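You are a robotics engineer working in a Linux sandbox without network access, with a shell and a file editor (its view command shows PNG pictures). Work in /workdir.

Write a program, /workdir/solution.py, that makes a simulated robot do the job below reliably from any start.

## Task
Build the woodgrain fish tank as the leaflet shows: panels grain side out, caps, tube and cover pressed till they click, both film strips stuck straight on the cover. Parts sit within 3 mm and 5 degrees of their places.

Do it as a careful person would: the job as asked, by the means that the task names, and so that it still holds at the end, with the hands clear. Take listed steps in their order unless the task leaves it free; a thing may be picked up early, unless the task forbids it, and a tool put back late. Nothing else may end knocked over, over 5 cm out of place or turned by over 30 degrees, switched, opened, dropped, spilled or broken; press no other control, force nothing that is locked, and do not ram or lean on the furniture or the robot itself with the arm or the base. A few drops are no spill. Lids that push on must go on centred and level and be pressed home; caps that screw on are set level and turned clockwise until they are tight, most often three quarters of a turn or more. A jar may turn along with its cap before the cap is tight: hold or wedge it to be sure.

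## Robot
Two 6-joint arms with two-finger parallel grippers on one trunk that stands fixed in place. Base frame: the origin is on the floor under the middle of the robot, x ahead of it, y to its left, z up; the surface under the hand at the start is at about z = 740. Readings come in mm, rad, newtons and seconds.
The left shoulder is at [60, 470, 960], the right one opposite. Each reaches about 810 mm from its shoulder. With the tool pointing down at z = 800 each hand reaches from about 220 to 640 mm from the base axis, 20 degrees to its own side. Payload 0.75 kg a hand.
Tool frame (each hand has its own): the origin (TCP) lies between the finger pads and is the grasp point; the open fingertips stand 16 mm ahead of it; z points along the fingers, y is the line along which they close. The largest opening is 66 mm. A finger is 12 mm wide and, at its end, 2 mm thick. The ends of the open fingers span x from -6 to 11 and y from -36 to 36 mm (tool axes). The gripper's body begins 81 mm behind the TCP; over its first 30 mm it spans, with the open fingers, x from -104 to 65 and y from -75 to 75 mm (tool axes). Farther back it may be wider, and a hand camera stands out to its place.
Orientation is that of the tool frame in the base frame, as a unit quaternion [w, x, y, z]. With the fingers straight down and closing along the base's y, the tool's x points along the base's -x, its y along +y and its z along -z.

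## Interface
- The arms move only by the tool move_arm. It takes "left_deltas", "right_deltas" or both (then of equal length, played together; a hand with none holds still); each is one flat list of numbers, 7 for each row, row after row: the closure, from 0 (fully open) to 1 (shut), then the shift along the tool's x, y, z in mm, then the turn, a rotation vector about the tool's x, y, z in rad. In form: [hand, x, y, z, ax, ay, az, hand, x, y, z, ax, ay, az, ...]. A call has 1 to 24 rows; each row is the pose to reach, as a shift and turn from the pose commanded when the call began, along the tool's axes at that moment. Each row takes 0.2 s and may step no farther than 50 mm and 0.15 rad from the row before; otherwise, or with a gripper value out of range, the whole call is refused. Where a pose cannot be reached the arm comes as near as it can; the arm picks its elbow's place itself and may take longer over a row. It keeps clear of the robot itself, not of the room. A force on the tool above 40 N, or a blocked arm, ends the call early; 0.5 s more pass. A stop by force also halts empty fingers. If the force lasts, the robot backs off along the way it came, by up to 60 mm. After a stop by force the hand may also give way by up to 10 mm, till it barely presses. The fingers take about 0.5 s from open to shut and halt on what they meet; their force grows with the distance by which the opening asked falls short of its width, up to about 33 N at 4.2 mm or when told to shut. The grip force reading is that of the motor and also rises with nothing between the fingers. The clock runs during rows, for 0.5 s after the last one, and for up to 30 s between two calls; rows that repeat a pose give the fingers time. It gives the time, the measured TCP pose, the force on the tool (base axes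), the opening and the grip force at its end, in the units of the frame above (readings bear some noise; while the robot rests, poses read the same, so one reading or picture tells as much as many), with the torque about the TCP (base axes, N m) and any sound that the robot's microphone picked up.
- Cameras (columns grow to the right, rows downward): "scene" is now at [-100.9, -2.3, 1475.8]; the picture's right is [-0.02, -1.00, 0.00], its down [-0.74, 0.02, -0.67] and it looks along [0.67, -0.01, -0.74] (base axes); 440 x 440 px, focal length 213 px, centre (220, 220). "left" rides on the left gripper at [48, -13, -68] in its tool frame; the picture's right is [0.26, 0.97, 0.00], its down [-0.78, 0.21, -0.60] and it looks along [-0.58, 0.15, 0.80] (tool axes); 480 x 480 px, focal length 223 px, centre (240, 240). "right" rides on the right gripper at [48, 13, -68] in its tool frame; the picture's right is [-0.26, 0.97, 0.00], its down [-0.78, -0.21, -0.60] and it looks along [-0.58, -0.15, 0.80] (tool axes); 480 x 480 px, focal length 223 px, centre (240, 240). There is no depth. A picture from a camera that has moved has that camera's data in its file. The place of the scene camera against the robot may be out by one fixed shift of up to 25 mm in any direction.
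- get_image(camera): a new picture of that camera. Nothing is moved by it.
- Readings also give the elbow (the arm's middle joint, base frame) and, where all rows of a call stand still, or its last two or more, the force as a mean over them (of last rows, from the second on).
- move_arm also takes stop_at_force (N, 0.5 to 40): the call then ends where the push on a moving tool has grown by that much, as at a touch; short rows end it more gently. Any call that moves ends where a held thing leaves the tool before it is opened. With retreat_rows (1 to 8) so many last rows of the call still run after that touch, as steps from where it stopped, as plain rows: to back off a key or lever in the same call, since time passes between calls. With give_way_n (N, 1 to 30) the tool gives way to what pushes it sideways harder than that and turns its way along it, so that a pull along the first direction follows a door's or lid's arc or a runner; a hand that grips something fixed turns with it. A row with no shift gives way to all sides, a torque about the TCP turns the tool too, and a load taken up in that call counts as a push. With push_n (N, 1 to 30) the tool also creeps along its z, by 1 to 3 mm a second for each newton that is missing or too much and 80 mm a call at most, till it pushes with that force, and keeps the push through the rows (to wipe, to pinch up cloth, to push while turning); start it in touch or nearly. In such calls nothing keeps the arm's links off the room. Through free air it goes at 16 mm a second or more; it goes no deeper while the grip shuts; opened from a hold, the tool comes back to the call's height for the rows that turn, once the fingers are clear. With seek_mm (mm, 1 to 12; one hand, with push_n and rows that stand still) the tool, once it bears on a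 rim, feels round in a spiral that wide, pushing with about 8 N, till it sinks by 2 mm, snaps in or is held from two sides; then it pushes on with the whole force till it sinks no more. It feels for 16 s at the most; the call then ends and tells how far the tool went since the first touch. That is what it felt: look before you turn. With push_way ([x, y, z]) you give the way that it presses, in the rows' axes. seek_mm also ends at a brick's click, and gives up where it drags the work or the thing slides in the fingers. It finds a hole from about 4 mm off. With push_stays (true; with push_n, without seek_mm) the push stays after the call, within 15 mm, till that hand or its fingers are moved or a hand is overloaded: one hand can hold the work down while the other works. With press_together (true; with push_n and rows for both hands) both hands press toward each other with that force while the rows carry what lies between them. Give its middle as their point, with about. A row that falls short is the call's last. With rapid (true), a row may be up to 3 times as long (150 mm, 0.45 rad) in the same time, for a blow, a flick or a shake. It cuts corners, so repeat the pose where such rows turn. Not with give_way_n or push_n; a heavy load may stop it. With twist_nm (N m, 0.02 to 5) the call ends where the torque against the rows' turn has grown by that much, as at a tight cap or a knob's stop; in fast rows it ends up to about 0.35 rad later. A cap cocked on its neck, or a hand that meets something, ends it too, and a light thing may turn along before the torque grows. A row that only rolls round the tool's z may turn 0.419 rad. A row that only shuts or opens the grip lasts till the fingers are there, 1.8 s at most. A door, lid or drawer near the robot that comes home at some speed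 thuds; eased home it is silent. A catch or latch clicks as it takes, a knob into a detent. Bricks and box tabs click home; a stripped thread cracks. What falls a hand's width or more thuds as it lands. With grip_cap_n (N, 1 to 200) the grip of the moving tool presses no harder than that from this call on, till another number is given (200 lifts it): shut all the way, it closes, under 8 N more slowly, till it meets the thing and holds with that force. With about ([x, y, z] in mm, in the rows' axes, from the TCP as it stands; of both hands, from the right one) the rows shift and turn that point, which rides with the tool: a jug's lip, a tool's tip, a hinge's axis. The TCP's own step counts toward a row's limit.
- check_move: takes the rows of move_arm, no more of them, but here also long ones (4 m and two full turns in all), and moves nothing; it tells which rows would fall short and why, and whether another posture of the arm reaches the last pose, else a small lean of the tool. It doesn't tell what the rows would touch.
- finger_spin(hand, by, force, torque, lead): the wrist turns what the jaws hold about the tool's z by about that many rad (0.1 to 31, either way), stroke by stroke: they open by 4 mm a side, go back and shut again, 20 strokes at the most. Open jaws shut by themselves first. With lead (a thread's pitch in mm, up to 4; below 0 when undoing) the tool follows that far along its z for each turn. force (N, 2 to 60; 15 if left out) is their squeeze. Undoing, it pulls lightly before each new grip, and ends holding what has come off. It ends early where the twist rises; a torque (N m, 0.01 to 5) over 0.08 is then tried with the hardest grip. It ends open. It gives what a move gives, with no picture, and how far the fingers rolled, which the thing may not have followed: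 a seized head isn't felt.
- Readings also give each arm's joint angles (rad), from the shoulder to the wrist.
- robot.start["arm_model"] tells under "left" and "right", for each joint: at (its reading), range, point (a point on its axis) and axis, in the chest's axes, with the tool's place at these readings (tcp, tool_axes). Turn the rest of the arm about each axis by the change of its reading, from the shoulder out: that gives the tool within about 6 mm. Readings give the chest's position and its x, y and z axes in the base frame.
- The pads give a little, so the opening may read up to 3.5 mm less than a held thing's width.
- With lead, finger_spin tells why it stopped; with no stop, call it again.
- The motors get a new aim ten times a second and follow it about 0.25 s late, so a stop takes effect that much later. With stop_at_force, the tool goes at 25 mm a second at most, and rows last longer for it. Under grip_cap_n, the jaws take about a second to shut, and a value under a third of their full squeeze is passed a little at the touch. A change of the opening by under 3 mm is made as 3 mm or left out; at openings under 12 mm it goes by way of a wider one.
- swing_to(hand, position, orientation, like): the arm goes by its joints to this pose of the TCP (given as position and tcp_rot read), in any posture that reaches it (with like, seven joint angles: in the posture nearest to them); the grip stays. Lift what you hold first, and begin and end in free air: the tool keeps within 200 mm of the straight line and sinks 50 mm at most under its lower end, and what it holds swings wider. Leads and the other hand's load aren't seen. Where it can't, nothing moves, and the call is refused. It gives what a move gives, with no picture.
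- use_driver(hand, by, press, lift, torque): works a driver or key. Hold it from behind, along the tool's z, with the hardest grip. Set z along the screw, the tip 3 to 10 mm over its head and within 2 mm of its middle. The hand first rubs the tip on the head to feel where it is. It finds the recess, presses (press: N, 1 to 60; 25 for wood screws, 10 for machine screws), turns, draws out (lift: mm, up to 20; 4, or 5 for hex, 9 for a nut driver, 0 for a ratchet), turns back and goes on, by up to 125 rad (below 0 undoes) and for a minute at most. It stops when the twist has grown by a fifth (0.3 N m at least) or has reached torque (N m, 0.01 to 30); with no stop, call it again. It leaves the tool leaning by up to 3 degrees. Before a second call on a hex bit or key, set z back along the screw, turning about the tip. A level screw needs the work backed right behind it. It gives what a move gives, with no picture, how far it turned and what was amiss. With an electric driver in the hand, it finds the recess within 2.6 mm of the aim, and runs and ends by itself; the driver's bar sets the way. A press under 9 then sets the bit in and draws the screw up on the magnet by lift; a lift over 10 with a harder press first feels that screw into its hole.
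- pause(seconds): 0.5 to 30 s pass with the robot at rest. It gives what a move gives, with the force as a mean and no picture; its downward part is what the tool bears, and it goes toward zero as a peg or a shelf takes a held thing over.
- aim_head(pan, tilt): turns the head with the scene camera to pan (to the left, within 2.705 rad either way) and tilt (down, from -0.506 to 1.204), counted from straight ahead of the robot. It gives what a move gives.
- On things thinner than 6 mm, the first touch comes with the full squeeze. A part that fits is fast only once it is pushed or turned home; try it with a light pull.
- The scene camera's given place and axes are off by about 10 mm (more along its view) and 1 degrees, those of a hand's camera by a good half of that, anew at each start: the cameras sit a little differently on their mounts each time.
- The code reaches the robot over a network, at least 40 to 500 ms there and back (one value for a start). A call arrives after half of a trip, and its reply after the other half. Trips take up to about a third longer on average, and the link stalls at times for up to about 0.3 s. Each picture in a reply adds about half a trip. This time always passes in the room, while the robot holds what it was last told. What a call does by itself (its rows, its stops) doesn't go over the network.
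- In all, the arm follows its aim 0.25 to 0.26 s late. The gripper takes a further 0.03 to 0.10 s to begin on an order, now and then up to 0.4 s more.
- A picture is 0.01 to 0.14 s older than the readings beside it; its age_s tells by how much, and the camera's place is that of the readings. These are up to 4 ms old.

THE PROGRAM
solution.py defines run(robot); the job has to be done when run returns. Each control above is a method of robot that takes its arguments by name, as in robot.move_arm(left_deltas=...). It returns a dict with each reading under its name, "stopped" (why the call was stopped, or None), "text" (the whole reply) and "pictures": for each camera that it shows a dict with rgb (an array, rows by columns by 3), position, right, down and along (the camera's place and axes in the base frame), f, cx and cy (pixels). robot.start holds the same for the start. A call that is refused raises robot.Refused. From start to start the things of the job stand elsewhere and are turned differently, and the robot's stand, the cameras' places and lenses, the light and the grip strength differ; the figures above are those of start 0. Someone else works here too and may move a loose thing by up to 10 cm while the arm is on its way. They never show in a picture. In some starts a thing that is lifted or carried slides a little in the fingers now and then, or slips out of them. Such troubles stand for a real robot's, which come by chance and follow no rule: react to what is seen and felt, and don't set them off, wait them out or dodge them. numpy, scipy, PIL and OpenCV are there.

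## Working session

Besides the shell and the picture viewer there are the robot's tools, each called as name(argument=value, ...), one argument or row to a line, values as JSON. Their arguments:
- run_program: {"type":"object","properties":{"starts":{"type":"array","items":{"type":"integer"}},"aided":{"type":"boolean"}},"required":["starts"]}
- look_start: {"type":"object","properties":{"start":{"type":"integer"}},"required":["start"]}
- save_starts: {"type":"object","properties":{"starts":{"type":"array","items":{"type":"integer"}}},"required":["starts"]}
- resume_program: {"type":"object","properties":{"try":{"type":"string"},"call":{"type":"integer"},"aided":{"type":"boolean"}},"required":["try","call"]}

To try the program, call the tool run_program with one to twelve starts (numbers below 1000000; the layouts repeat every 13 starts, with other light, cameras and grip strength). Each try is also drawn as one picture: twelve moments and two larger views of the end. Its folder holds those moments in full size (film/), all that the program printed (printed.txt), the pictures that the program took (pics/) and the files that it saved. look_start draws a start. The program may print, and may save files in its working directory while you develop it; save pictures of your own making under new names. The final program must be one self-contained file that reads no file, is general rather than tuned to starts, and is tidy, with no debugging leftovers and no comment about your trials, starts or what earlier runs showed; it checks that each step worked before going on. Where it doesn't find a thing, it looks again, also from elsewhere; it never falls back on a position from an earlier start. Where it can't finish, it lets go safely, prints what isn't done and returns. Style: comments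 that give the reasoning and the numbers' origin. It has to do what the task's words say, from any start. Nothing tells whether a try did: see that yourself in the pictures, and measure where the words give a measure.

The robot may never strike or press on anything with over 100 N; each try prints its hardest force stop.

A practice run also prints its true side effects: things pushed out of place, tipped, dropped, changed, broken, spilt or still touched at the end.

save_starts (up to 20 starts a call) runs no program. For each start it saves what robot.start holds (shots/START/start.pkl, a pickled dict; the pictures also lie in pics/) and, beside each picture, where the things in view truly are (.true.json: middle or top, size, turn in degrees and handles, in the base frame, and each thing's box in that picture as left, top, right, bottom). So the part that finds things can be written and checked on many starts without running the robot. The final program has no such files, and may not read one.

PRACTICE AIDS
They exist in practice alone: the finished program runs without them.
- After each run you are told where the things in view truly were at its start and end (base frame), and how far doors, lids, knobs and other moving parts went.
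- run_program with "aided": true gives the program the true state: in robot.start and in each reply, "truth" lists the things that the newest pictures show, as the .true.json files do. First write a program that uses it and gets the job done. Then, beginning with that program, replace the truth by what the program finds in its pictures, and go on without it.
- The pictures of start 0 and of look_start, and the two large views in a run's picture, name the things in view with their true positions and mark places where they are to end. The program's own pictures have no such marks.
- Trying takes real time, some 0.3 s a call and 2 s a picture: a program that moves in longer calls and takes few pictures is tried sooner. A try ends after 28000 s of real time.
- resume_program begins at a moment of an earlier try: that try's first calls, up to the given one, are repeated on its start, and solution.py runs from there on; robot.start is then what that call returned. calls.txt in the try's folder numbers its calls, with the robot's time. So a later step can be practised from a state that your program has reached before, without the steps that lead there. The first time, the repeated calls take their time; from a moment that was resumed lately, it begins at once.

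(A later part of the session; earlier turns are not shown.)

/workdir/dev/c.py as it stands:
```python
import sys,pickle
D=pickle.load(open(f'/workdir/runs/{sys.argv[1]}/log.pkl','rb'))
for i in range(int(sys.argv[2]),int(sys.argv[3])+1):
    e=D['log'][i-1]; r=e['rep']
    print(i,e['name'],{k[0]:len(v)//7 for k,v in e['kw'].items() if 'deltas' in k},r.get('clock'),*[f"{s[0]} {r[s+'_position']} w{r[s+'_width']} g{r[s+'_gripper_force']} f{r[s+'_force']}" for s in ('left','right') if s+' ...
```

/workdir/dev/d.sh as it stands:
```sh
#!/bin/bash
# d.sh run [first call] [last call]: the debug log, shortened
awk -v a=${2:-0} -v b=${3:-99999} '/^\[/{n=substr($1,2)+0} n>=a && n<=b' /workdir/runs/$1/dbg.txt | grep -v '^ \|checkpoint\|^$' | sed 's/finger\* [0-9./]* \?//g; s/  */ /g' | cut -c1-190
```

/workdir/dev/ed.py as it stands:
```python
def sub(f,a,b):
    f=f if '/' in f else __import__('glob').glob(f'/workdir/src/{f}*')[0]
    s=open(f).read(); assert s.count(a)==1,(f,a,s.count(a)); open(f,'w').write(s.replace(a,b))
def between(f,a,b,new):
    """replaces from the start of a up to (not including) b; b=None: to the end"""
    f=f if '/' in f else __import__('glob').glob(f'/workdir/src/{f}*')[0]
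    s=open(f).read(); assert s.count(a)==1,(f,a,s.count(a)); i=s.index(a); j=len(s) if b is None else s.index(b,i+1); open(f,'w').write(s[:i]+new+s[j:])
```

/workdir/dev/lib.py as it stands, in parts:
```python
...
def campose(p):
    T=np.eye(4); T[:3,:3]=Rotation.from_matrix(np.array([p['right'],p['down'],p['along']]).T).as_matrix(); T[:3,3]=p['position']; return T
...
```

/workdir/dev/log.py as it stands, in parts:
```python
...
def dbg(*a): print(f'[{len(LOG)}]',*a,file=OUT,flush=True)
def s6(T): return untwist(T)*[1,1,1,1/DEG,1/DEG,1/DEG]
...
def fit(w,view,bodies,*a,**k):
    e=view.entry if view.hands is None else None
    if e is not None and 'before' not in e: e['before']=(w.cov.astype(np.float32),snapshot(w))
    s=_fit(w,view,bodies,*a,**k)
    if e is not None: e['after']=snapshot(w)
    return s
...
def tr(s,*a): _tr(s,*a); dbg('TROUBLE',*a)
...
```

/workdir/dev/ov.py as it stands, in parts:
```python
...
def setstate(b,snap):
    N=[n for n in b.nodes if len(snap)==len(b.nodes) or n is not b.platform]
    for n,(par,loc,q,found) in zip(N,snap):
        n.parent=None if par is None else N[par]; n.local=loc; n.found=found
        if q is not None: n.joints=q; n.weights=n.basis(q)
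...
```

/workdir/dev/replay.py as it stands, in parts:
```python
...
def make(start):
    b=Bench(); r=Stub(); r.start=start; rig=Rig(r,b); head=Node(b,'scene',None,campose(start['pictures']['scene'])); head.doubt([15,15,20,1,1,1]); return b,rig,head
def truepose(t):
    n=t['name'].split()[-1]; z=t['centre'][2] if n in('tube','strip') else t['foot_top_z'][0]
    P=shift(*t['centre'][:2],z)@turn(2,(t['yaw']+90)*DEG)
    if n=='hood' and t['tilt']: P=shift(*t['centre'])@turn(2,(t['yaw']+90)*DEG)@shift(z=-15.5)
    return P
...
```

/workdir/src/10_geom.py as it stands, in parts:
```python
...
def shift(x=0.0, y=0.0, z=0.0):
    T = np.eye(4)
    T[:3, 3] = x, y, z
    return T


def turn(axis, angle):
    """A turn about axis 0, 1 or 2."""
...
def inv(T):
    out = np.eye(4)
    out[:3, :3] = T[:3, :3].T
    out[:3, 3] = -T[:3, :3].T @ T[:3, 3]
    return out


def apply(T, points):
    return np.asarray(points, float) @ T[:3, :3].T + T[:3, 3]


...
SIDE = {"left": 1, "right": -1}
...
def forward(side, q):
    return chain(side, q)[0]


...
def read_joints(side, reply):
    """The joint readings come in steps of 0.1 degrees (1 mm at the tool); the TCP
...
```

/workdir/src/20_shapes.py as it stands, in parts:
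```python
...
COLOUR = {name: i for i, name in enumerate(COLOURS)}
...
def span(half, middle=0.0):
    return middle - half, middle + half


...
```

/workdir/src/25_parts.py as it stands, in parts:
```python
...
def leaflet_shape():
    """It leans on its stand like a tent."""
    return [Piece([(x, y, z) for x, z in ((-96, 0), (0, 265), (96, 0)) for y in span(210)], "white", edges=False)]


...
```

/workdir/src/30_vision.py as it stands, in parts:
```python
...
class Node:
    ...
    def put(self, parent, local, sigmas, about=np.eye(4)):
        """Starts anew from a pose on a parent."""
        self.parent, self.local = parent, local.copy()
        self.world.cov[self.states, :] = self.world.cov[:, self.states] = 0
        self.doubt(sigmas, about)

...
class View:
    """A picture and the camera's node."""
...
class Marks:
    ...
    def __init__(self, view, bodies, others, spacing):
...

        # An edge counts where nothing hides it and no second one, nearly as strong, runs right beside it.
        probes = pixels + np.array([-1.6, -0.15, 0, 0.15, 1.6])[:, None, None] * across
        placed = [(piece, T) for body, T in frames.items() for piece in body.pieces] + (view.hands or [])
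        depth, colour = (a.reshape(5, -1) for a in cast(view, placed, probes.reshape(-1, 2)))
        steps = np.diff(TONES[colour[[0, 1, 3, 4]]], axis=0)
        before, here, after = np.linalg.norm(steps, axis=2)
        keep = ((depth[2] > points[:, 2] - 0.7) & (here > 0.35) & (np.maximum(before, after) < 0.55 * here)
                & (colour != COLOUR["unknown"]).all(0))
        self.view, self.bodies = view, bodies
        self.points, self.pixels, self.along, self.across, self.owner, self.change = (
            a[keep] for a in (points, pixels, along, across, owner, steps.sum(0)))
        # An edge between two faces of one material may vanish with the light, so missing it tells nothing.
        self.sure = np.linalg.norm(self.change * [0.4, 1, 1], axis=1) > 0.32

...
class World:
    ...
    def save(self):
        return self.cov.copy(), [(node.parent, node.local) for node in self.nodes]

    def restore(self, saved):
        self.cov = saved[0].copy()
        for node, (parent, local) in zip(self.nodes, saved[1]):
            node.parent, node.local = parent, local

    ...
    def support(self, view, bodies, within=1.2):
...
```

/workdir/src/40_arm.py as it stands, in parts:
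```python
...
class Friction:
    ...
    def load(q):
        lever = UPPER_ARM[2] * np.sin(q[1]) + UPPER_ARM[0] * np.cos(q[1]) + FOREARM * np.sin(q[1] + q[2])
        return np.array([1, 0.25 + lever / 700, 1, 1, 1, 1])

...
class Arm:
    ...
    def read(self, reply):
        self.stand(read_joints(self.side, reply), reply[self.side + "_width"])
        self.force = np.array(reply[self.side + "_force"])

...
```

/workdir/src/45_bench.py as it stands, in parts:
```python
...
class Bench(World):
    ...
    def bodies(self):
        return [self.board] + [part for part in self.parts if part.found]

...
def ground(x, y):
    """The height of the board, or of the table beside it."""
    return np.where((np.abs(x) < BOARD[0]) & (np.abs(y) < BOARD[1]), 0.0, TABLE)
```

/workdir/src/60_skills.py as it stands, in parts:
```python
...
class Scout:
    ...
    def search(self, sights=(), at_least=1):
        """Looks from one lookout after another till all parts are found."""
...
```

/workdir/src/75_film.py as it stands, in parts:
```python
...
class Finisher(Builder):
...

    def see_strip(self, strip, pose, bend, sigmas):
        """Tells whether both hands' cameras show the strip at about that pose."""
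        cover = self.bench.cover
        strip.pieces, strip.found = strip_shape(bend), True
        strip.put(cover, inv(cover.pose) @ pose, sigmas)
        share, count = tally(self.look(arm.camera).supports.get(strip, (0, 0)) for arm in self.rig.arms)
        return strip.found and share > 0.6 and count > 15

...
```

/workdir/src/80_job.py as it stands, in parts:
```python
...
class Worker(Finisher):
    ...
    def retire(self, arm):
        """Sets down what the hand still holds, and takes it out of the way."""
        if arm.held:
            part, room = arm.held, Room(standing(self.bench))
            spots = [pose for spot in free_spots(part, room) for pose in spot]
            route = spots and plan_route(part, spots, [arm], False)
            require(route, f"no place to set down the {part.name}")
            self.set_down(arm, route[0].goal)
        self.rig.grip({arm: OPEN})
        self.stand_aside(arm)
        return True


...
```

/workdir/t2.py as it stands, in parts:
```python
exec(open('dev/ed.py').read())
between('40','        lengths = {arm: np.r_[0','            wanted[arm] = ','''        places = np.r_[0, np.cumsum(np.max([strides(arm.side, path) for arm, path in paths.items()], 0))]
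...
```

```bash
cd /workdir && cat > dev/tr.py <<'E'
# tr.py run name [a b]: changes of the true poses of things with that name
import sys,pickle,numpy as np
D=pickle.load(open(f'/workdir/runs/{sys.argv[1]}/log.pkl','rb')); seen=[]
a,b=(map(int,sys.argv[3:5]) if len(sys.argv)>3 else (0,9999))
for i,e in enumerate(D['log'],1):
    if e['name']!='get_image' or i>b: continue
    for t in e['rep'].get('truth') or []:
        if sys.argv[2] in t['name']:
            v=np.r_[t['centre'],t['tilt']/2]
            if not any(np.abs(v-s).max()<2.5 for s in seen):
                seen.append(v)
                if i>=a: print(i,t['name'][-12:],*map(int,t['centre']),'yaw',int(t['yaw']),'tilt',t['tilt'])
E
python3 dev/tr.py 026_start39 cap 0 345; python3 dev/tr.py 026_start39 cover; dev/d.sh 026_start39 | grep find
```

```text
3 corner cap 318 111 758 yaw -24 tilt 0
3 corner cap 344 -188 758 yaw -176 tilt 0
3 corner cap 697 -268 749 yaw 96 tilt 0
3 corner cap 374 -146 758 yaw 137 tilt 0
243 corner cap 318 112 801 yaw -24 tilt 0
246 corner cap 530 123 850 yaw 136 tilt 0
250 corner cap 527 121 821 yaw 136 tilt 0
253 corner cap 529 121 808 yaw 136 tilt 0
280 corner cap 345 -187 803 yaw -176 tilt 0
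283 corner cap 527 -91 848 yaw -69 tilt 1
289 corner cap 526 -93 820 yaw -69 tilt 1
292 corner cap 527 -93 808 yaw -69 tilt 1
313 corner cap 374 -146 802 yaw 137 tilt 0
316 corner cap 391 122 850 yaw 74 tilt 1
320 corner cap 393 121 818 yaw 74 tilt 1
323 corner cap 393 123 809 yaw 74 tilt 0
330 corner cap 524 -95 807 yaw -68 tilt 0
341 corner cap 699 -267 795 yaw 96 tilt 0
344 corner cap 393 -96 853 yaw 15 tilt 89
3 light cover 401 -342 764 yaw 88 tilt 0
394 light cover 394 -348 764 yaw 90 tilt 0
410 light cover 386 -353 764 yaw 93 tilt 0
[3] find leaflet True [351. 30. -9. 0. 0. 0.] 
[3] find plinth True [65. 31. -1. -0. 1. 0.] 
[29] find hood True [ 85. -345. 0. -1. 0. -178.] 5s
[29] find cover True [ -44. -342. -1. 0. -0. 178.] 6s
[29] find tank True [ 92. 270. -1. 0. 0. 0.] 3s
[29] find cap True [-127. 111. 0. 0. 0. -3.] 7s
[29] find cap True [ -71. -146. 0. 0. 0. 6.] 6s
[29] find cap True [-101. -188. 0. 0. 0. -1.] 4s
[29] find cap True [ 261. -269. -2. -127. 0. 127.] 3s
[273] find film strip True [-80. 0. 22. -0. 1. -0.] 
```

```bash
cd /workdir && dev/d.sh 026_start39 60 79 | grep look; python3 dev/ov.py 026_start39 2 640 70 71 73 78
```

```text
[62] look l 0.91/490 long panel* 0.89/110
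[66] look l 0.85/334 long panel* 0.34/65
[68] look r 0.91/533 long panel* 0.84/100
[70] look l 0.82/295 long panel* 0.39/64
[71] look r 0.88/494 long panel* 0.72/53
[73] look r 0.91/449 long panel* 0.94/53
[75] look l 0.71/339 long panel* 0.21/96
[76] look r 0.88/485 long panel* 0.80/46
[78] look r 0.93/451 long panel* 0.93/41
```

View /workdir/v/a.png

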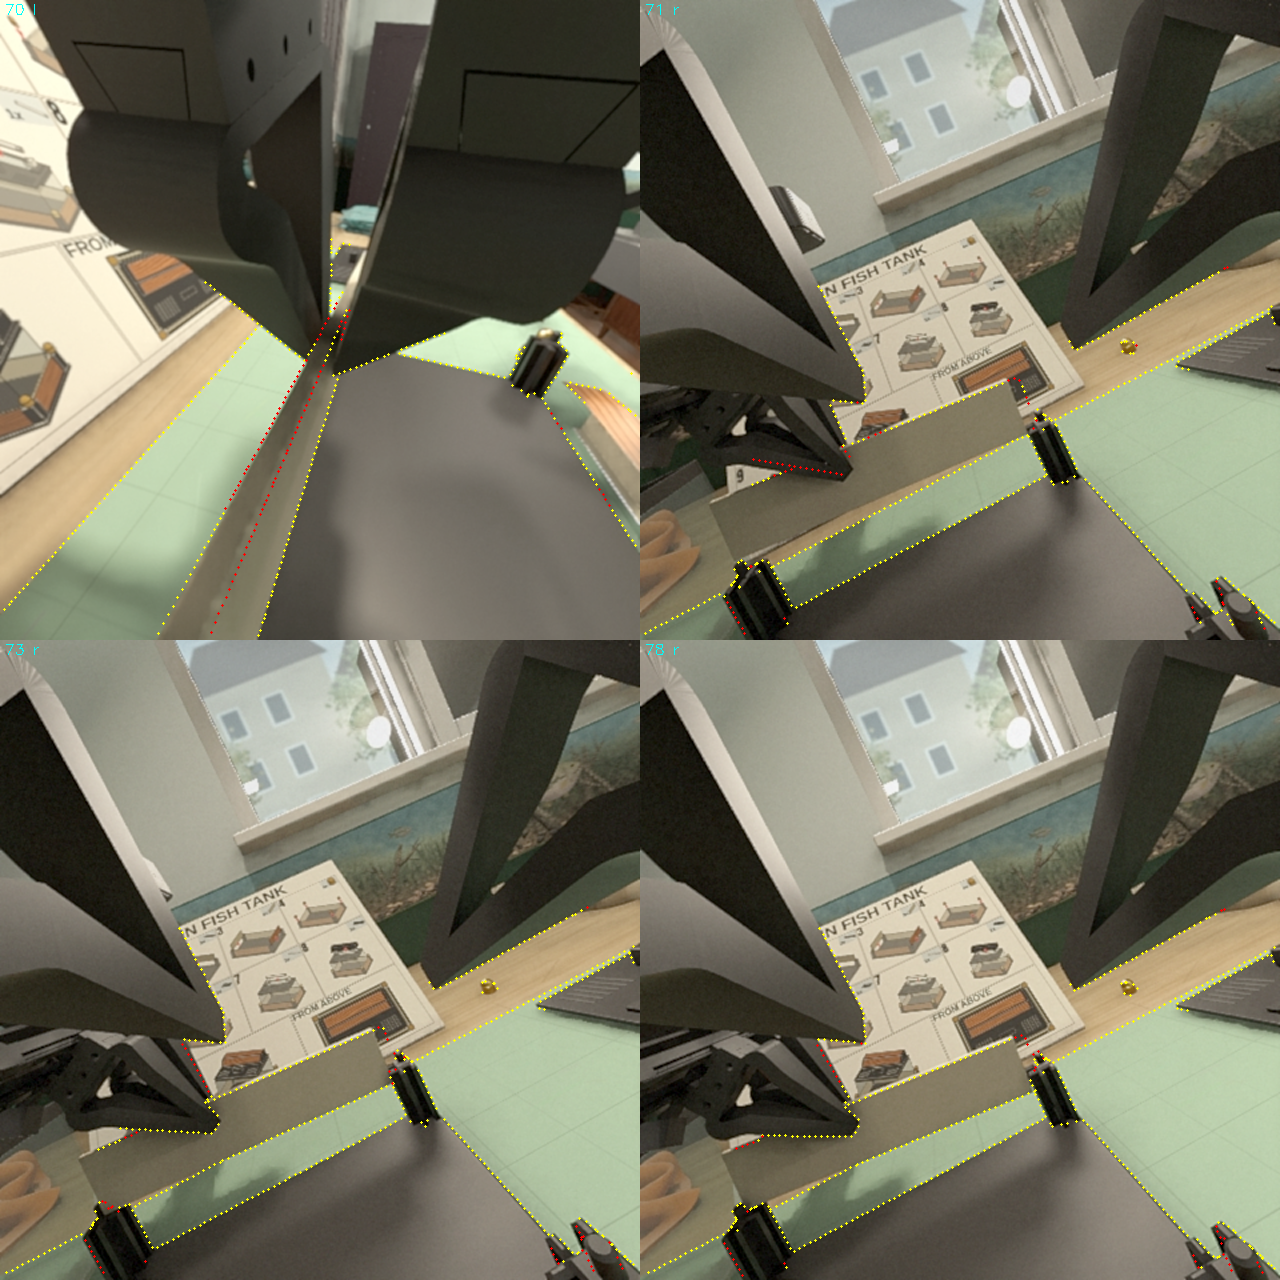

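```bash
cd /workdir && cat dev/replay.py | head -60; sed -n 1,30p src/20_shapes.py
```

```text
exec(open('/workdir/dev/lib.py').read())
class Stub: pass
def make(start):
    b=Bench(); r=Stub(); r.start=start; rig=Rig(r,b); head=Node(b,'scene',None,campose(start['pictures']['scene'])); head.doubt([15,15,20,1,1,1]); return b,rig,head
def truepose(t):
    n=t['name'].split()[-1]; z=t['centre'][2] if n in('tube','strip') else t['foot_top_z'][0]
    P=shift(*t['centre'][:2],z)@turn(2,(t['yaw']+90)*DEG)
    if n=='hood' and t['tilt']: P=shift(*t['centre'])@turn(2,(t['yaw']+90)*DEG)@shift(z=-15.5)
    return P
def alltruth(D):
    T={}
    for tr in [D['start']['truth']]+[l['rep'].get('truth') or [] for l in D['log']]:
        for t in tr: T[(t['name'],round(t['centre'][0]/8),round(t['centre'][1]/8)) if 'cap' in t['name'] else t['name']]=t
    return list(T.values())
def pictures(D,rig,head):
    for i,l in enumerate(D['log']):
        if 'left_position' in l['rep']: rig.take(l['rep'])
        if l['name']=='get_image':
            (k,p),=l['rep']['pictures'].items(); arm=None if k=='scene' else getattr(rig,k)
            yield i+1,arm,View(p,arm.camera if arm else head),p
def s6(T): return untwist(T)*[1,1,1,1/DEG,1/DEG,1/DEG]
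np.set_printoptions(precision=1, suppress=True, linewidth=200)
# ----------------------------------------------------------------------------
# Shapes: every thing is a few convex pieces, which serve both to predict its
# edges in a picture and to keep the hands off it.
# ----------------------------------------------------------------------------

# Each surface's median RGB in pictures balanced on the board, and the spread of its hue.
COLOURS = {
    "table": ((175, 153, 106), 0.1), "board": ((145, 180, 140), 0.1),
    "dark": ((80, 79, 70), 0.1), "shade": ((33, 34, 28), 0.15),
    "grain": ((220, 150, 90), 0.25), "grain side": ((100, 66, 33), 0.3),
    "pale": ((230, 218, 177), 0.08), "pale side": ((125, 116, 88), 0.08),
    "wood": ((110, 84, 55), 0.2), "white": ((212, 214, 197), 0.1), "silver": ((195, 203, 188), 0.08),
    "gold": ((112, 104, 40), 0.28), "unknown": ((128, 128, 128), 9.0),
}
COLOUR = {name: i for i, name in enumerate(COLOURS)}


class Piece:
    """A convex solid. `paint` is a colour's name or gives one for a face's normal."""

    def __init__(self, points, paint, creases=False, edges=True, glass=False):
        hull = ConvexHull(np.asarray(points, float))
        planes, face = np.unique(hull.equations.round(4) + 0.0, axis=0, return_inverse=True)
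        self.points, self.triangles = hull.points[hull.vertices], hull.points[hull.simplices]
        self.normals, self.offsets = planes[:, :3], planes[:, 3]
        self.colours = np.array([COLOUR[paint(n) if callable(paint) else paint] for n in self.normals])
        self.creases, self.glass = creases, glass
        found = [(*np.delete(hull.simplices[i], k), face[i], face[j])
                 for i, others in enumerate(hull.neighbors) for k, j in enumerate(others)
                 if edges and not glass and i < j and face[i] != face[j]]
```

```bash
cd /workdir && cat > dev/inh.py <<'E'
# inh.py run a b: the held part's pose in the hand (part axes, against the first), its sigma, and the error of its middle on the plinth
exec(open('/workdir/dev/ov.py').read().split('if __name__')[0])
def err(b,p,truth):
    tp=[t for t in truth if 'plinth' in t['name']]; c=apply(p.pose,p.middle); ts=[t for t in truth if p.name.split()[-1]==t['name'].split()[-1]]
    if not tp or not ts: return None
    t=min(ts,key=lambda t:np.linalg.norm(t['centre']-c)); TP=truepose(tp[0])
    if TP[0,0]<0: TP=TP@turn(2,np.pi)
    return apply(inv(b.plinth.pose),c)-apply(inv(TP),t['centre'])
if __name__=='__main__':
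  D=load(sys.argv[1]); b,rig,head=make(D['start']); L=None
  for i in range(int(sys.argv[2]),int(sys.argv[3])+1):
    e=D['log'][i-1]
    if 'after' in e:
        setstate(b,e['before'][1]); p=[p for p in b.parts if p.hand][0]; L=p.local if L is None else L
        setstate(b,e['after']); print(i,e['kw']['camera'][0],s6(inv(L)@p.local),'sig',np.sqrt(np.diag(e['before'][0])[p.states][:3]),'err',err(b,p,e['rep']['truth']))
E
python3 dev/inh.py 026_start39 62 83; python3 dev/c.py 026_start39 63 72 | grep move | cut -c1-90;  python3 dev/ov.py 026_start39 3 440 62 66 68
```

```text
62 l [-0.1 -0.  -0.3 -0.  -0.1  0.2] sig [0.8 1.8 1.6] err [ 2.7  1.6 -0.5]
66 l [-0.1 -0.  -0.3 -0.  -0.1  0.2] sig [0.3 2.1 1.6] err [ 1.1 -0.1 -0.1]
68 r [-0.2 -0.2 -0.2 -0.5  0.   0.3] sig [0.3 2.1 1.6] err [0.4 0.  0.7]
70 l [-0.2 -0.2 -0.1 -0.5  0.   0.3] sig [0.2 1.8 0.3] err [ 0.8 -0.7  0.3]
71 r [-0.4  7.  -4.3 -0.9  0.3  0.5] sig [0.2 1.8 0.3] err [ 2.8 -8.  -1.3]
73 r [-1.3  5.4 -1.9 -4.8  1.4  1.4] sig [0.7 1.8 1.3] err [ 1.4 -8.4 -0.7]
75 l [-1.4  5.2 -1.8 -4.8  1.4  1.4] sig [0.6 0.8 0.4] err [ 1.4 -7.  -0.2]
76 r [-1.4  5.2 -1.7 -5.   1.4  1.6] sig [0.5 0.7 0.4] err [ 1.5 -7.2 -0.1]
78 r [ -1.6   2.4  -3.4 -10.1   1.9   1.4] sig [0.6 1.6 1.3] err [ 1.3 -7.8 -0.8]
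80 l [ -1.6   2.3  -3.4 -10.1   1.9   1.4] sig [0.5 1.2 0.4] err [ 0.7 -6.9  0.2]
81 r [ -1.7   2.3  -3.6 -10.2   2.    1.5] sig [0.5 1.2 0.4] err [ 0.8 -6.9 -0.1]
83 r [ -1.8  -1.3  -5.6 -16.3   2.1   1.3] sig [0.5 1.9 1.3] err [ 1.2 -7.  -1. ]
63 move_arm {'l': 24} 165.6 l [449.0, 141.2, 982.0] w2.9 g32.9 f[-2.9, 2.4, -2.2] r [335.3
64 move_arm {'l': 24} 171.4 l [538.1, 31.6, 951.6] w2.9 g33.2 f[-6.9, 4.2, -2.2] r [335.3,
65 move_arm {'l': 6} 173.7 l [530.6, 36.1, 861.0] w2.9 g33.3 f[2.9, -2.6, -0.3] r [335.3, 
67 move_arm {'r': 22} 180.7 l [530.8, 36.4, 861.9] w2.9 g33.0 f[0.7, -0.4, -0.1] r [401.7,
69 move_arm {'l': 6} 183.8 l [532.0, 39.4, 851.2] w2.9 g33.2 f[2.1, -2.0, -0.6] r [401.9, 
72 move_arm {'l': 23} 191.4 l [533.1, 41.3, 839.1] w2.9 g32.9 f[-2.0, -0.8, 0.3] r [401.9,
```

```bash
cd /workdir && cat > /tmp/u.py <<'E'
exec(open('/workdir/dev/replay.py').read())
for run in ('026_start39','026_start42','026_start43'):
    D=load(run); last=D['start']; M={s:inv(forward(s,read_joints(s,last)))@campose(last['pictures'][s]) for s in SIDE}; E=[]
    for i,e in enumerate(D['log'],1):
        r=e['rep']
        if 'left_position' in r: last=r
        if e['name']=='get_image' and (s:=e['kw']['camera']) in SIDE:
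            d=(campose(r['pictures'][s])@inv(M[s])-forward(s,read_joints(s,last)))[:3,3]; E.append((i,*d))
    E=np.array(E); n=np.linalg.norm(E[:,1:],axis=1); print(run,np.percentile(n,[50,80,90,97,100])); print(E[n>2].round(1).tolist())
print(r.keys() if 0 else [(k,v if k=='text' else '') for k,v in D['log'][69]['rep'].items()][:4])
D=load('026_start39')
print({k:v for k,v in D['log'][70]['rep'].items() if k not in('pictures','truth')})
for i in (65,67,69,72): print(i,read_joints('left',D['log'][i-1]['rep'])*1000,*[x[0]*1000 for k,x in D['log'][i-1]['aims'].items() if k=='left'])
E
python3 /tmp/u.py | cut -c1-600
```

```text
026_start39 [0.6 1.6 2.  2.4 2.6]
[[7.0, -2.3, 0.6, 0.1], [31.0, -1.6, 1.3, 0.1], [114.0, -1.7, 0.9, 1.1], [127.0, -1.7, 0.7, 1.2], [132.0, -1.5, 0.8, 1.1], [248.0, -2.3, 0.3, -0.6], [251.0, -2.4, 0.2, -0.4], [253.0, -2.6, 0.1, -0.4], [260.0, -2.3, 0.3, -0.6], [270.0, -2.3, 0.8, 0.1], [272.0, -2.0, 0.9, 0.5], [307.0, -2.3, 0.2, 0.5], [313.0, -2.2, 0.6, 0.6], [316.0, -1.2, 1.1, 1.1], [348.0, -0.8, -1.5, -1.3]]
026_start42 [0.5 1.4 1.7 2.1 2.3]
[[152.0, 0.8, 2.1, 0.4], [157.0, 1.1, 1.9, 0.5], [226.0, 0.9, 1.5, 1.0], [229.0, 0.9, 1.5, 1.0], [231.0, 1.0, 1.5, 1.0], [242.0, 0.9, 1.8, 0.9], [411.0, -0.7, 2.1, 0.6], [438.0, -0.5, 1.7, 1.3]]
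026_start43 [0.7 1.8 2.2 2.6 2.9]
[[7.0, -1.1, 2.2, -0.4], [20.0, -0.3, 2.0, 0.2], [56.0, -0.5, 2.1, 0.3], [136.0, -0.8, 2.4, 0.6], [139.0, -0.7, 2.4, 0.7], [141.0, -1.2, 2.0, 0.8], [145.0, -1.1, 2.0, 0.7], [148.0, -1.2, 2.0, 0.7], [167.0, -0.0, 1.6, 1.4], [193.0, -1.9, 2.2, -0.0], [196.0, -1.9, 1.9, 0.1], [198.0, -1.9, 1.8, 0.1], [206.0, -2.0, 1.8, 0.2], [209.0, -0.8, 1.9, 0.4], [215.0, -0.5, 2.0, 0.9], [253.0, -0.4, 1.9, 0.9], [269.0, -0.5, 1.8, 1.1], [278.0, -0.8, 1.7, 0.7], [282.0, -1.1, 1.8, 1.0], [318.0, 0.1, 1.8, 0.9], [338.0, 0.0, 2.3, 0.8], [343.0, -0.7, 1.8, 0.7], [357.0, -1.8, 0.2, -1.2], [362.0, -1.9, 0.2, -1.0], [
[('stopped', ''), ('text', 'taken'), ('taken', ''), ('truth', '')]
{'stopped': None, 'text': 'taken', 'taken': ''}
65 [  604.3   956.    799.6   525.9  1106.8 -1039.6] [  603.5   928.7   786.5   528.9  1107.5 -1035.6]
67 [  603.9   954.4   799.5   525.   1107.6 -1040.1]
69 [ 612.2  991.8  742.4  461.5 1149.6 -987.4] [ 612.8  962.7  732.1  468.3 1148.7 -991.4]
72 [  588.    966.4   864.5   579.4  1038.9 -1111. ] [  586.2   945.2   858.8   575.8  1037.9 -1108.5]
```

```bash
cd /workdir && cat > /tmp/u.py <<'E'
exec(open('/workdir/dev/inh.py').read().split('if __name__==')[0])
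J=[]
for s in range(39,45):
    D=load(f'026_start{s}'); b,rig,head=make(D['start']); prev=None; out=[]
    hs={int(l[1:l.index(']')]) for l in open(f'runs/026_start{s}/dbg.txt') if '] height' in l}
    ins=[int(l[1:l.index(']')]) for l in open(f'runs/026_start{s}/dbg.txt') if '] insert' in l]
    for a in ins:
        z=min((h for h in hs if h>a),default=a); P=[i for i in range(a+1,z) if 'after' in D['log'][i-1]]
        if len(P)!=4: continue
        e=D['log'][P[1]-1]; setstate(b,e['after']); p=[p for p in b.parts if p.hand][0]; e1=err(b,p,e['rep']['truth'])
        e=D['log'][P[3]-1]; setstate(b,D['log'][P[2]-1]['before'][1]); e2=err(b,p,e['rep']['truth']); setstate(b,e['after']); e3=err(b,p,e['rep']['truth'])
        if e1 is None or e2 is None: continue
        J.append((*(e2-e1),*e3))
        if np.abs(e2-e1).max()>1.6 or np.abs(e3).max()>1.7: print(s,P[3],p.name,'jump',e2-e1,'final',e3)
J=np.array(J); print(len(J),np.percentile(np.abs(J),[50,90],axis=0))
E
python3 /tmp/u.py | cut -c1-200
```

```text
39 71 long panel jump [ 2.  -0.5  2.7] final [ 2.8 -8.  -1.3]
39 128 long panel jump [ 0.3 -0.  -0.7] final [  1.1 -13.   -0.1]
39 349 cap jump [ 0.3 -0.1  0.7] final [-1.6  2.7  2.1]
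40 353 hood jump [ 0.3 -0.6 -0.5] final [ 2.7 -2.5 -2.8]
40 384 tube jump [ 0.   0.3 -0.8] final [1.1 0.2 2.1]
41 361 tube jump [1.  0.5 0.1] final [0.6 1.6 2. ]
42 419 tube jump [ 0.2  0.5 -0.8] final [ 0.3 -0.1  4. ]
43 370 tube jump [0.2 0.2 0.3] final [0.4 0.8 3.2]
64 [[0.3 0.4 0.3 0.6 0.5 0.4]
 [0.9 0.8 0.9 1.3 1.4 1.3]]
```

```bash
cd /workdir && cat > dev/st.py <<'E'
# st.py prefix: per run, the heights seen in each insertion (with pushes between), troubles and losses
import sys,glob,re
for f in sorted(glob.glob(f'/workdir/runs/{sys.argv[1]}*/dbg.txt'),key=lambda f:int(re.search(r'start(\d+)',f)[1])):
    out=[]; name=''; H=[]; n=0
    def flush():
        global H
        hs=[h for h in H if h!='p']
        if len(hs)>(1 if name in('cap','tube','cover') else 2): out.append(f'{name}@{n}:'+re.sub('(,p)+','p',','.join(H[:24])))
        H=[]
    for l in open(f):
        w=l.split()
        if len(w)<2 or l[0]!='[': continue
        if w[1] in('insert','SEATED','TROUBLE'): flush(); n=w[0][1:-1]
        if w[1]=='plan_route': name=w[2]
        elif w[1]=='height': H.append(str(round(float(w[2]))))
        elif w[1]=='push': H.append('p')
        elif w[1]=='TROUBLE':
            t='!'+' '.join(w[2:])[:34]
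            if not out or not out[-1].startswith(t): out.append(t+'@'+n)
        elif w[1]=='>>' and 'heard: snap' not in l: out.append('>>'+' '.join(w[2:])[:90].replace('stopped in row','').replace('the force on the tool passed its limit','force')[:60]+'@'+w[0][1:-1])
        elif w[1]=='see_strip' and (w[2]=='False'): out.append('nostrip@'+w[0][1:-1])
        elif 'LOST' in l: out.append('lost '+','.join(re.findall(r'(\w+)\(LOST',l))+'@'+w[0][1:-1])
    print(re.search(r'start(\d+)',f)[1],'|',' | '.join(out))
E
python3 dev/st.py 026; for s in 40 41 42 43; do dev/d.sh 026_start$s | grep see_strip | cut -d' ' -f4- | tr '\n' ' '; echo; done; dev/d.sh 026_start44 228 310 | grep -v 'look\|push'; python3 dev/tr.py 026_start44 cap 228 310
```

```text
39 | long@62:41,42,42,42,47,51,61,62 | !the long panel won't go home@108 | !no clear way@110 | long@120:47,26p,1,1 | long@151:30p,0,0 | short@189:30p,1,1 | short@216:24p,1,1 | lost strip@248 | >> 14 (right hand): force at 40 N (the readin@430 | >> 4 (right hand): force at 46 N (the reading@432 | >> 7 (right hand): force at 45 N (the reading@443 | cap@341:7p,7p,7p,7p,7p,7,7,7p,7p,7 | !stopped on the way@443 | !no hand can take it there@444 | !no place to set down the cap@445
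40 | long@64:24p,0,0 | long@91:30p,0,0 | lost panel@117 | short@134:28p,0,0 | short@163:26p,1,1 | !no room round the cap@276 | cap@286:8p,8p,8p,2,2p | tank@317:28p,0,0 | hood@344:4p,-1,-1p,0,0 | !no room for a hand at the film str@487
41 | long@60:26p,1,1 | long@89:26p,0,0 | short@127:28p,2,2 | short@153:25p,0,0 | cap@235:8p,3,2p | tank@295:28p,0,0 | hood@321:3p,2,2p,2,2
42 | long@74:29p,2,2 | lost panel@101 | long@108:30p,2,2 | lost hood@157 | short@148:27p,0,0 | short@190:27p,3,3 | cap@281:8p,2,2p | cap@311:9p,9p,9p,3,2p | tank@347:27p,0,0 | hood@372:5p,2,2p,3,2p,2,2
43 | long@66:27p,0,0 | long@95:29p,0,0 | lost panel@123 | short@130:28p,0,0 | short@159:29p,0,0 | cap@215:9p,8p,2,2p | cap@276:8p,8p,8p,8p,1,1p | tank@310:29p,1,1 | hood@336:2p,3,3
44 | long@49:32p,0,0 | long@79:30p,1,1 | lost cap@124 | short@116:28p,1,1 | short@154:28p,1,1 | cap@182:8p,2,2p | !no hand can take it there@292 | !no room round the cap@306 | !no hand can take it there@307
[-1.3 0.7 11. 0.3 2.5 -0.6] 2s [0.3 0. 0.5 0.1 0.1 0.5] 3s [-1.3 7.3 0.1 -0. -0.1 -0.4]  [-1.3 0.5 12.7 -0.8 0.1 -0. ] 2s [-1. -0. 0.4 0.1 0. -0.4] 3s [-0.6 2.2 -0.1 -0. -0.3 -0.4]  
[-1. 0.8 11.4 -0.3 3. 0. ] 2s [-0. -0. -0.1 -0. 0.1 0.3] 3s [-0.2 0.1 -0.2 0. -0.1 0.4]  [-0.7 0.7 13.1 -0.2 1.3 -0.3] 3s [-0.3 -0. 0.4 0.1 0.3 -0.2] 3s [ 0.2 1.5 -0.2 -0. 0.1 -0.1]  
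[-1.5 -1.1 11.4 -0.4 3.2 -1.1] 2s [-0.4 -0. 0.5 0.1 0.2 -0.1] 3s [-0.1 1.8 0.1 -0. -0.1 0.4]  [-3.1 0.7 12.5 -0. 1.5 0. ] 2s [-2. -0. 0.4 -0.1 0.1 -0.2] 3s [-1.2 0.4 11.1 1. 1.2 -0.3] 2s [ 1.3 -0. 0. 0. -0. -0.1] 3s [ 1.6 1.7 -0.1 -0. 0. -0.1] 2s 
[ 0.2 0.1 11.1 0.1 2.6 -0.1] 3s [ 0.4 0. 0.2 -0. 0.1 -0.2] 4s [ 0.5 0.1 0. 0. -0. -0.1] 2s [ 1.8 -0.1 12.9 0.8 0.2 -0.1] 3s [-1.5 -0. -0.2 0.1 0.2 -1. ] 4s [ 0.6 -0.2 10.8 0.6 0.4 0.5] 3s [ 2.2 0. -0.4 0.1 -0. 0.3] 4s [-2.5 0.7 10.3 0.9 0.7 0.7] 3s [-1.2 -0. 0.2 0.1 0. 0.2] 5s [-1.2 0.6 -0.1 -0. -0.1 0. ] 2s 
[231] SEATED [-0.3 -0.1 1. 0. -0. -0. ]
[231] ===== 8 advance cap clock None
[231] plan_route cap 
[231] plan_route cap right 1.6 at [-14. -5. 4.] dir [0.9 0.3 0.4] to [ 319. -106. 757.] + left 1.1 at [-15. 0. 12.] dir [ 0.9 0. -0.5] to [390. 139. 798.] 38s
[231] pick cap right
[240] clasp True width 14.0 off [ 0.9 0. -0.6 -0. 0.3 -0. ] 
[242] plan_route cap 
[242] plan_route cap right 0.5 at [-13. -5. 3.] dir [0.9 0.3 0.4] to [ 319. -106. 757.] + left 1.1 at [-15. 0. 12.] dir [ 0.9 0. -0.5] to [391. 139. 798.] 32s
[242] set_down right
[251] plan_route cap left 1.1 at [-15. 0. 12.] dir [ 0.9 0. -0.5] to [391. 139. 798.] 
[251] pick cap left
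[259] clasp True width 14.4 off [-1.7 0. -1.7 0. -0.2 0. ] 
[261] plan_route cap left 0.5 at [-12. 0. 13.] dir [ 0.9 0. -0.5] to [391. 139. 798.] 
[261] insert left
[272] height 4.3 at [ 0.3 0.5 4.2 -0.5 -0.1 0.1] +-1.4 
[275] >> None | heard: snap
[279] SEATED [ 0.2 0. 0.3 -0. 0. 0. ]
[279] ===== 9 advance cap clock None
[279] slide plinth
[286] clasp True width 14.6 off [-0.7 0. -0.5 -0. -0.3 -0. ] 3s
[292] TROUBLE no hand can take it there
[292] slide plinth
[297] clasp True width 14.3 off [-0.1 0. 0.6 0. 0.2 0. ] 3s
[303] plan_route cap right 4.1 at [ 0. -6. 22.] dir [ 0. 0.7 -0.7] to [396. -62. 798.] 
[303] pick cap right
[306] TROUBLE no room round the cap
[307] TROUBLE no hand can take it there
[307] TROUBLE no hand can take it there
[307] TROUBLE no hand can take it there
[307] TROUBLE no hand can take it there
[307] ===== 10 retire clock 688.5
[307] ===== 11 retire clock 688.5
231 corner cap 532 -81 807 yaw 10 tilt 0
242 corner cap 631 -133 791 yaw -104 tilt 90
246 corner cap 328 -101 803 yaw -2 tilt 90
251 corner cap 326 -98 757 yaw 0 tilt 90
261 corner cap 326 -98 803 yaw -1 tilt 90
264 corner cap 403 134 853 yaw 29 tilt 1
269 corner cap 400 133 825 yaw 29 tilt 1
272 corner cap 400 135 810 yaw 29 tilt 2
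279 corner cap 400 136 807 yaw 28 tilt 0
292 corner cap 529 148 807 yaw 107 tilt 0
292 corner cap 537 -67 807 yaw 12 tilt 0
292 corner cap 395 143 807 yaw 30 tilt 0
303 corner cap 535 149 807 yaw 105 tilt 0
303 corner cap 400 148 807 yaw 28 tilt 0
```

```bash
cd /workdir && dev/d.sh 026_start40 422 462 | grep -v 'look' | cut -c1-170 | sed 's/\] \[[^(]*\] \[[^(]*\] \[(/] [(/'; python3 dev/tr.py 026_start40 strip 420 470;  python3 dev/c.py 026_start40 438 456 | grep move | awk '{print $1,$10,$19}' | tr '\n' ';'
```

```text
[424] SEATED [-0.1 0.2 -0.3 -0.2 -0.2 0. ]
[424] ===== 14 lay_film clock None
[426] __init__ [(0, 180), (0, 0)] 
[432] move (22, 18, -13) [ 1.1 0.9 -3.2 -0.6 -0. 0.2] [(358, 45, 772, 0), (413, 46, 772, 0)] 2s
[435] move (22, -0.5, -20) [ -1. 0. -11.9 -0.2 0.1 0.4] [(358, 45, 772, 0), (413, 46, 772, 0)] 
[436] move (22, 0, -2) [-1.5 0.2 3. 0.1 0.3 0.2] [(358, 45, 777, 0), (413, 46, 772, 0)] 2s
[437] move (14, 0, -1) [-0.6 0.5 4.6 -0. -0. 0.4] [(358, 45, 780, 0), (413, 46, 772, 0)] 
[438] move (6, 0, -1) [-0.2 -0.1 1. 0.9 0.2 -0.1] [(358, 45, 780, 0), (413, 46, 772, 0)] 
[439] move (0, 0, 1) [-0.3 0.2 2.4 0. -0.1 -0.2] [(358, 45, 781, 0), (413, 46, 772, 0)] 2s
[440] move (0, -4, 12) [-0.4 0.8 11. -0.5 0. -0.1] [(358, 46, 786, 0), (413, 46, 772, 0)] 4s
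[441] move (0, -9, 24) [-0.7 0.8 22.1 -0.1 -0. -0.3] [(357, 46, 791, 0), (413, 46, 772, 0)] 3s
[442] move (0, -12, 40) [-0.6 0.5 38.4 -0.3 -0. -0.1] [(357, 45, 803, 1), (413, 46, 772, 0)] 3s
[443] move (0, -6, 55) [-1.4 0.2 53.3 0.1 0.1 -0. ] [(357, 45, 822, 1), (413, 46, 772, 0)] 3s
[445] move (0, -6, 55) [-1.4 0.8 51.7 -1. 0.4 -0.1] [(544, 15, 961, 2), (413, 46, 772, 0)] 12s
[446] move (0, -1, 30) [-1.1 0.2 27.3 0.3 0.1 -0.1] [(545, 15, 945, 0), (413, 46, 772, 0)] 3s
[447] move (0, np.float64(0.48068987917810313), 14) [-1.1 0.2 14.5 0.2 0.1 -0.2] [(545, 15, 932, 0), (413, 46, 772, 0)] 3s
[448] move (0, np.float64(0.6039003466231945), 10) [-1.5 0.6 10.1 1. 0.1 -0.1] [(545, 15, 927, 1), (413, 46, 772, 0)] 2s
[450] see_strip True [-1.3 0.7 11. 0.3 2.5 -0.6] 2s
[451] move (0, np.float64(0.0019516144355020693), 7) [-1.6 0.3 7.2 -1. 0.2 -0.6] [(545, 14, 924, 2), (413, 46, 772, 0)] 2s
[452] move (0, np.float64(-0.07981815363344014), 4.5) [-1.7 0.8 3.8 0.7 0.1 -0.4] [(546, 15, 921, 1), (413, 46, 772, 0)] 3s
[453] move (0, np.float64(0.024691801814200387), 2.5) [-1.4 0.8 1.3 0.4 0.1 -0.7] [(546, 15, 919, 0), (413, 46, 772, 0)] 3s
[454] move (0, np.float64(-0.054650397728679856), -1) [-1.3 0.7 0.4 0.1 -0. -0.6] [(546, 15, 919, 0), (413, 46, 772, 0)] 4s
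[456] see_strip True [0.3 0. 0.5 0.1 0.1 0.5] 3s
[459] move (6, 25, 17) [-1. 0.2 17.7 0.4 0.1 -0. ] [(545, 23, 912, 1), (413, 46, 772, 0)] 4s
[459] ===== 15 press_film clock 922.2
[462] see_strip True [-1.3 7.3 0.1 -0. -0.1 -0.4] 
449 n film strip 545 15 927 yaw -91 tilt 1
455 n film strip 546 15 919 yaw -90 tilt 0
461 n film strip 545 23 912 yaw -91 tilt 1
438 129.2, -41.2,;439 129.4, -40.7,;440 127.7, -37.9,;441 122.4, -32.6,;442 119.4, -30.2,;443 124.7, -36.1,;444 107.5, -62.4,;445 100.9, -70.7,;446 104.3, -74.3,;447 104.3, -74.4,;448 104.6, -74.0,;451 103.7, -74.8,;452 103.9, -74.7,;453 103.7, -74.6,;454 103.6, -74.8,;
```

```bash
cd /workdir && python3 - <<'E'
exec(open('dev/ed.py').read())
sub('20','''"gold": ((112, 104, 40), 0.28), "unknown": ((128, 128, 128), 9.0),''','''"gold": ((112, 104, 40), 0.28),
    # Against these two no edge is sought: it couldn't be told from their own.
    "print": ((212, 214, 197), 0.1), "unknown": ((128, 128, 128), 9.0),''')
sub('25','''for y in span(210)], "white", edges=False)]''','''for y in span(210)], "print", edges=False)]''')
sub('30','''& (colour != COLOUR["unknown"]).all(0))''','''& (colour < COLOUR["print"]).all(0))''')
E
cat dev/lib.py | head -20
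cat > dev/pics.py <<'E'
# helpers to try vision code on logged pictures
exec(open('/workdir/dev/inh.py').read().split('if __name__==')[0])
def events(run,word): return [(int(l[1:l.index(']')]),l) for l in open(f'/workdir/runs/{run}/dbg.txt') if l[0]=='[' and '] '+word in l]
class Run:
    def __init__(s,run): s.name=run; s.D=load(run); s.b,s.rig,s.head=make(s.D['start']); s.pics=[i for i,e in enumerate(s.D['log'],1) if 'before' in e]
    def at(s,i,when='before'):
        e=s.e=s.D['log'][i-1]; (k,p),=e['rep']['pictures'].items(); s.rgb=p['rgb']; s.truth=e['rep'].get('truth')
        setstate(s.b,e['before'][1] if when=='before' else e['after']); s.b.cov=e['before'][0].astype(float)
        return View(p,s.head if k=='scene' else getattr(s.rig,k).camera)
    def true(s,p):
        c=apply(p.pose,p.middle); return min((t for t in s.truth if p.name.split()[-1]==t['name'].split()[-1]),key=lambda t:np.linalg.norm(t['centre']-c),default=None)
E
cat > /tmp/u.py <<'E'
exec(open('/workdir/dev/pics.py').read())
for s in range(39,45):
    R=Run(f'026_start{s}'); b=R.b
    for a,_ in events(R.name,'pick cap'):
        i=min(p for p in R.pics if p>a); v=R.at(i); b.fit(v,[f for a in R.rig.arms for f in a.fingers]+b.bodies())
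        p=min(b.caps,key=lambda c:np.linalg.norm((c.pose-v.camera.parent.pose)[:3,3])); s0=b.support(v,[p])[p]; t=R.true(p)
        c=apply(inv(b.board.pose)@p.pose,p.middle); fl=float(ground(*c[:2])); sv=b.save(); out=[]
        for r in p.rests:
            b.restore(sv); m=apply(r,p.middle); pose=shift(c[0]-m[0],c[1]-m[1],fl)@r
            p.put(b.board,pose,[3,3,.7,.5,.5,20],inv(pose)@shift(*apply(pose,p.middle))); out.append(b.fit(v,[p])[p][0])
        print(s,i,t['tilt'],f'{s0[0]:.2f}/{s0[1]:.0f} up {out[0]:.2f} lying {max(out[1:]):.2f}',end=' | ')
    print()
E
python3 /tmp/u.py
```

```text
import os; os.environ['OPENBLAS_NUM_THREADS']='1'
import pickle,glob,sys,time,os
for _f in sorted(glob.glob('/workdir/src/*.py')): exec(open(_f).read())
np.set_printoptions(precision=2, suppress=True, linewidth=170)
def campose(p):
    T=np.eye(4); T[:3,:3]=Rotation.from_matrix(np.array([p['right'],p['down'],p['along']]).T).as_matrix(); T[:3,3]=p['position']; return T
NOM={'left':twist([47.5,-12.6,-68,*(np.array([-31.2,-24.0,72.37])*DEG)]),'right':twist([47.6,12.6,-68,*(np.array([-25.66,-33.38,100.8])*DEG)])}
def load(r): return pickle.load(open((glob.glob(f'/workdir/runs/{r}/log.pkl') or glob.glob(f'/workdir/runs/{r}*/log.pkl'))[0],'rb'))
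def show6(T): return untwist(T)*[1,1,1,1/DEG,1/DEG,1/DEG]
def overlay(world,view,rgb,bodies,scale=2,crop=None,gamma=.7,flip=True,spacing=None,text=''):
    m=world.marks(view,bodies,spacing or max(6./scale,1))
    im=(255*(rgb[...,::-1]/255.)**gamma).astype(np.uint8)
    n=len(im); px=m.pixels.copy()
    if flip: im=im[::-1,::-1]; px=n-1-px
    x0=y0=0
    if crop:
        x0,y0,w=crop; x0=int(np.clip(x0-w//2,0,n-w)); y0=int(np.clip(y0-w//2,0,n-w)); im=im[y0:y0+w,x0:x0+w]
    im=cv2.resize(np.ascontiguousarray(im),None,fx=scale,fy=scale,interpolation=cv2.INTER_CUBIC)
    if len(px):
        pl,q=m.matches(2); ok=((abs(pl)<1.2)&(q>.3)).any(1)
39 238 0 1.00/25 up 1.00 lying 0.81 | 39 275 0 1.00/27 up 1.00 lying 0.79 | 39 307 0 1.00/31 up 1.00 lying 0.97 | 39 334 0 0.71/34 up 1.00 lying 1.00 | 
40 188 0 1.00/19 up 1.00 lying 0.48 | 40 216 0 1.00/31 up 1.00 lying 1.00 | 40 248 0 1.00/37 up 1.00 lying 0.81 | 40 276 0 0.93/27 up 1.00 lying 1.00 | 40 280 0 0.88/26 up 0.67 lying 1.00 | 
41 176 0 1.00/26 up 1.00 lying 0.79 | 41 203 0 1.00/29 up 1.00 lying 0.93 | 41 230 0 1.00/28 up 1.00 lying 0.90 | 41 262 0 1.00/25 up 1.00 lying 0.67 | 
42 213 0 0.96/26 up 0.96 lying 0.89 | 42 245 0 1.00/27 up 1.00 lying 1.00 | 42 276 0 0.92/25 up 1.00 lying 0.75 | 42 305 0 0.67/3 up 1.00 lying 0.50 | 
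43 182 0 0.90/21 up 0.95 lying 0.70 | 43 209 0 1.00/28 up 1.00 lying 0.90 | 43 242 0 1.00/34 up 0.00 lying 0.71 | 43 269 0 0.81/37 up 0.00 lying 0.23 | 
44 177 0 1.00/29 up 1.00 lying 0.93 | 44 207 0 1.00/29 up 1.00 lying 0.93 | 44 235 90 0.50/24 up 0.38 lying 0.83 | 44 254 90 1.00/33 up 0.73 lying 1.00 | 44 306 0 0.64/36 up 0.07 lying 0.11 | 
```

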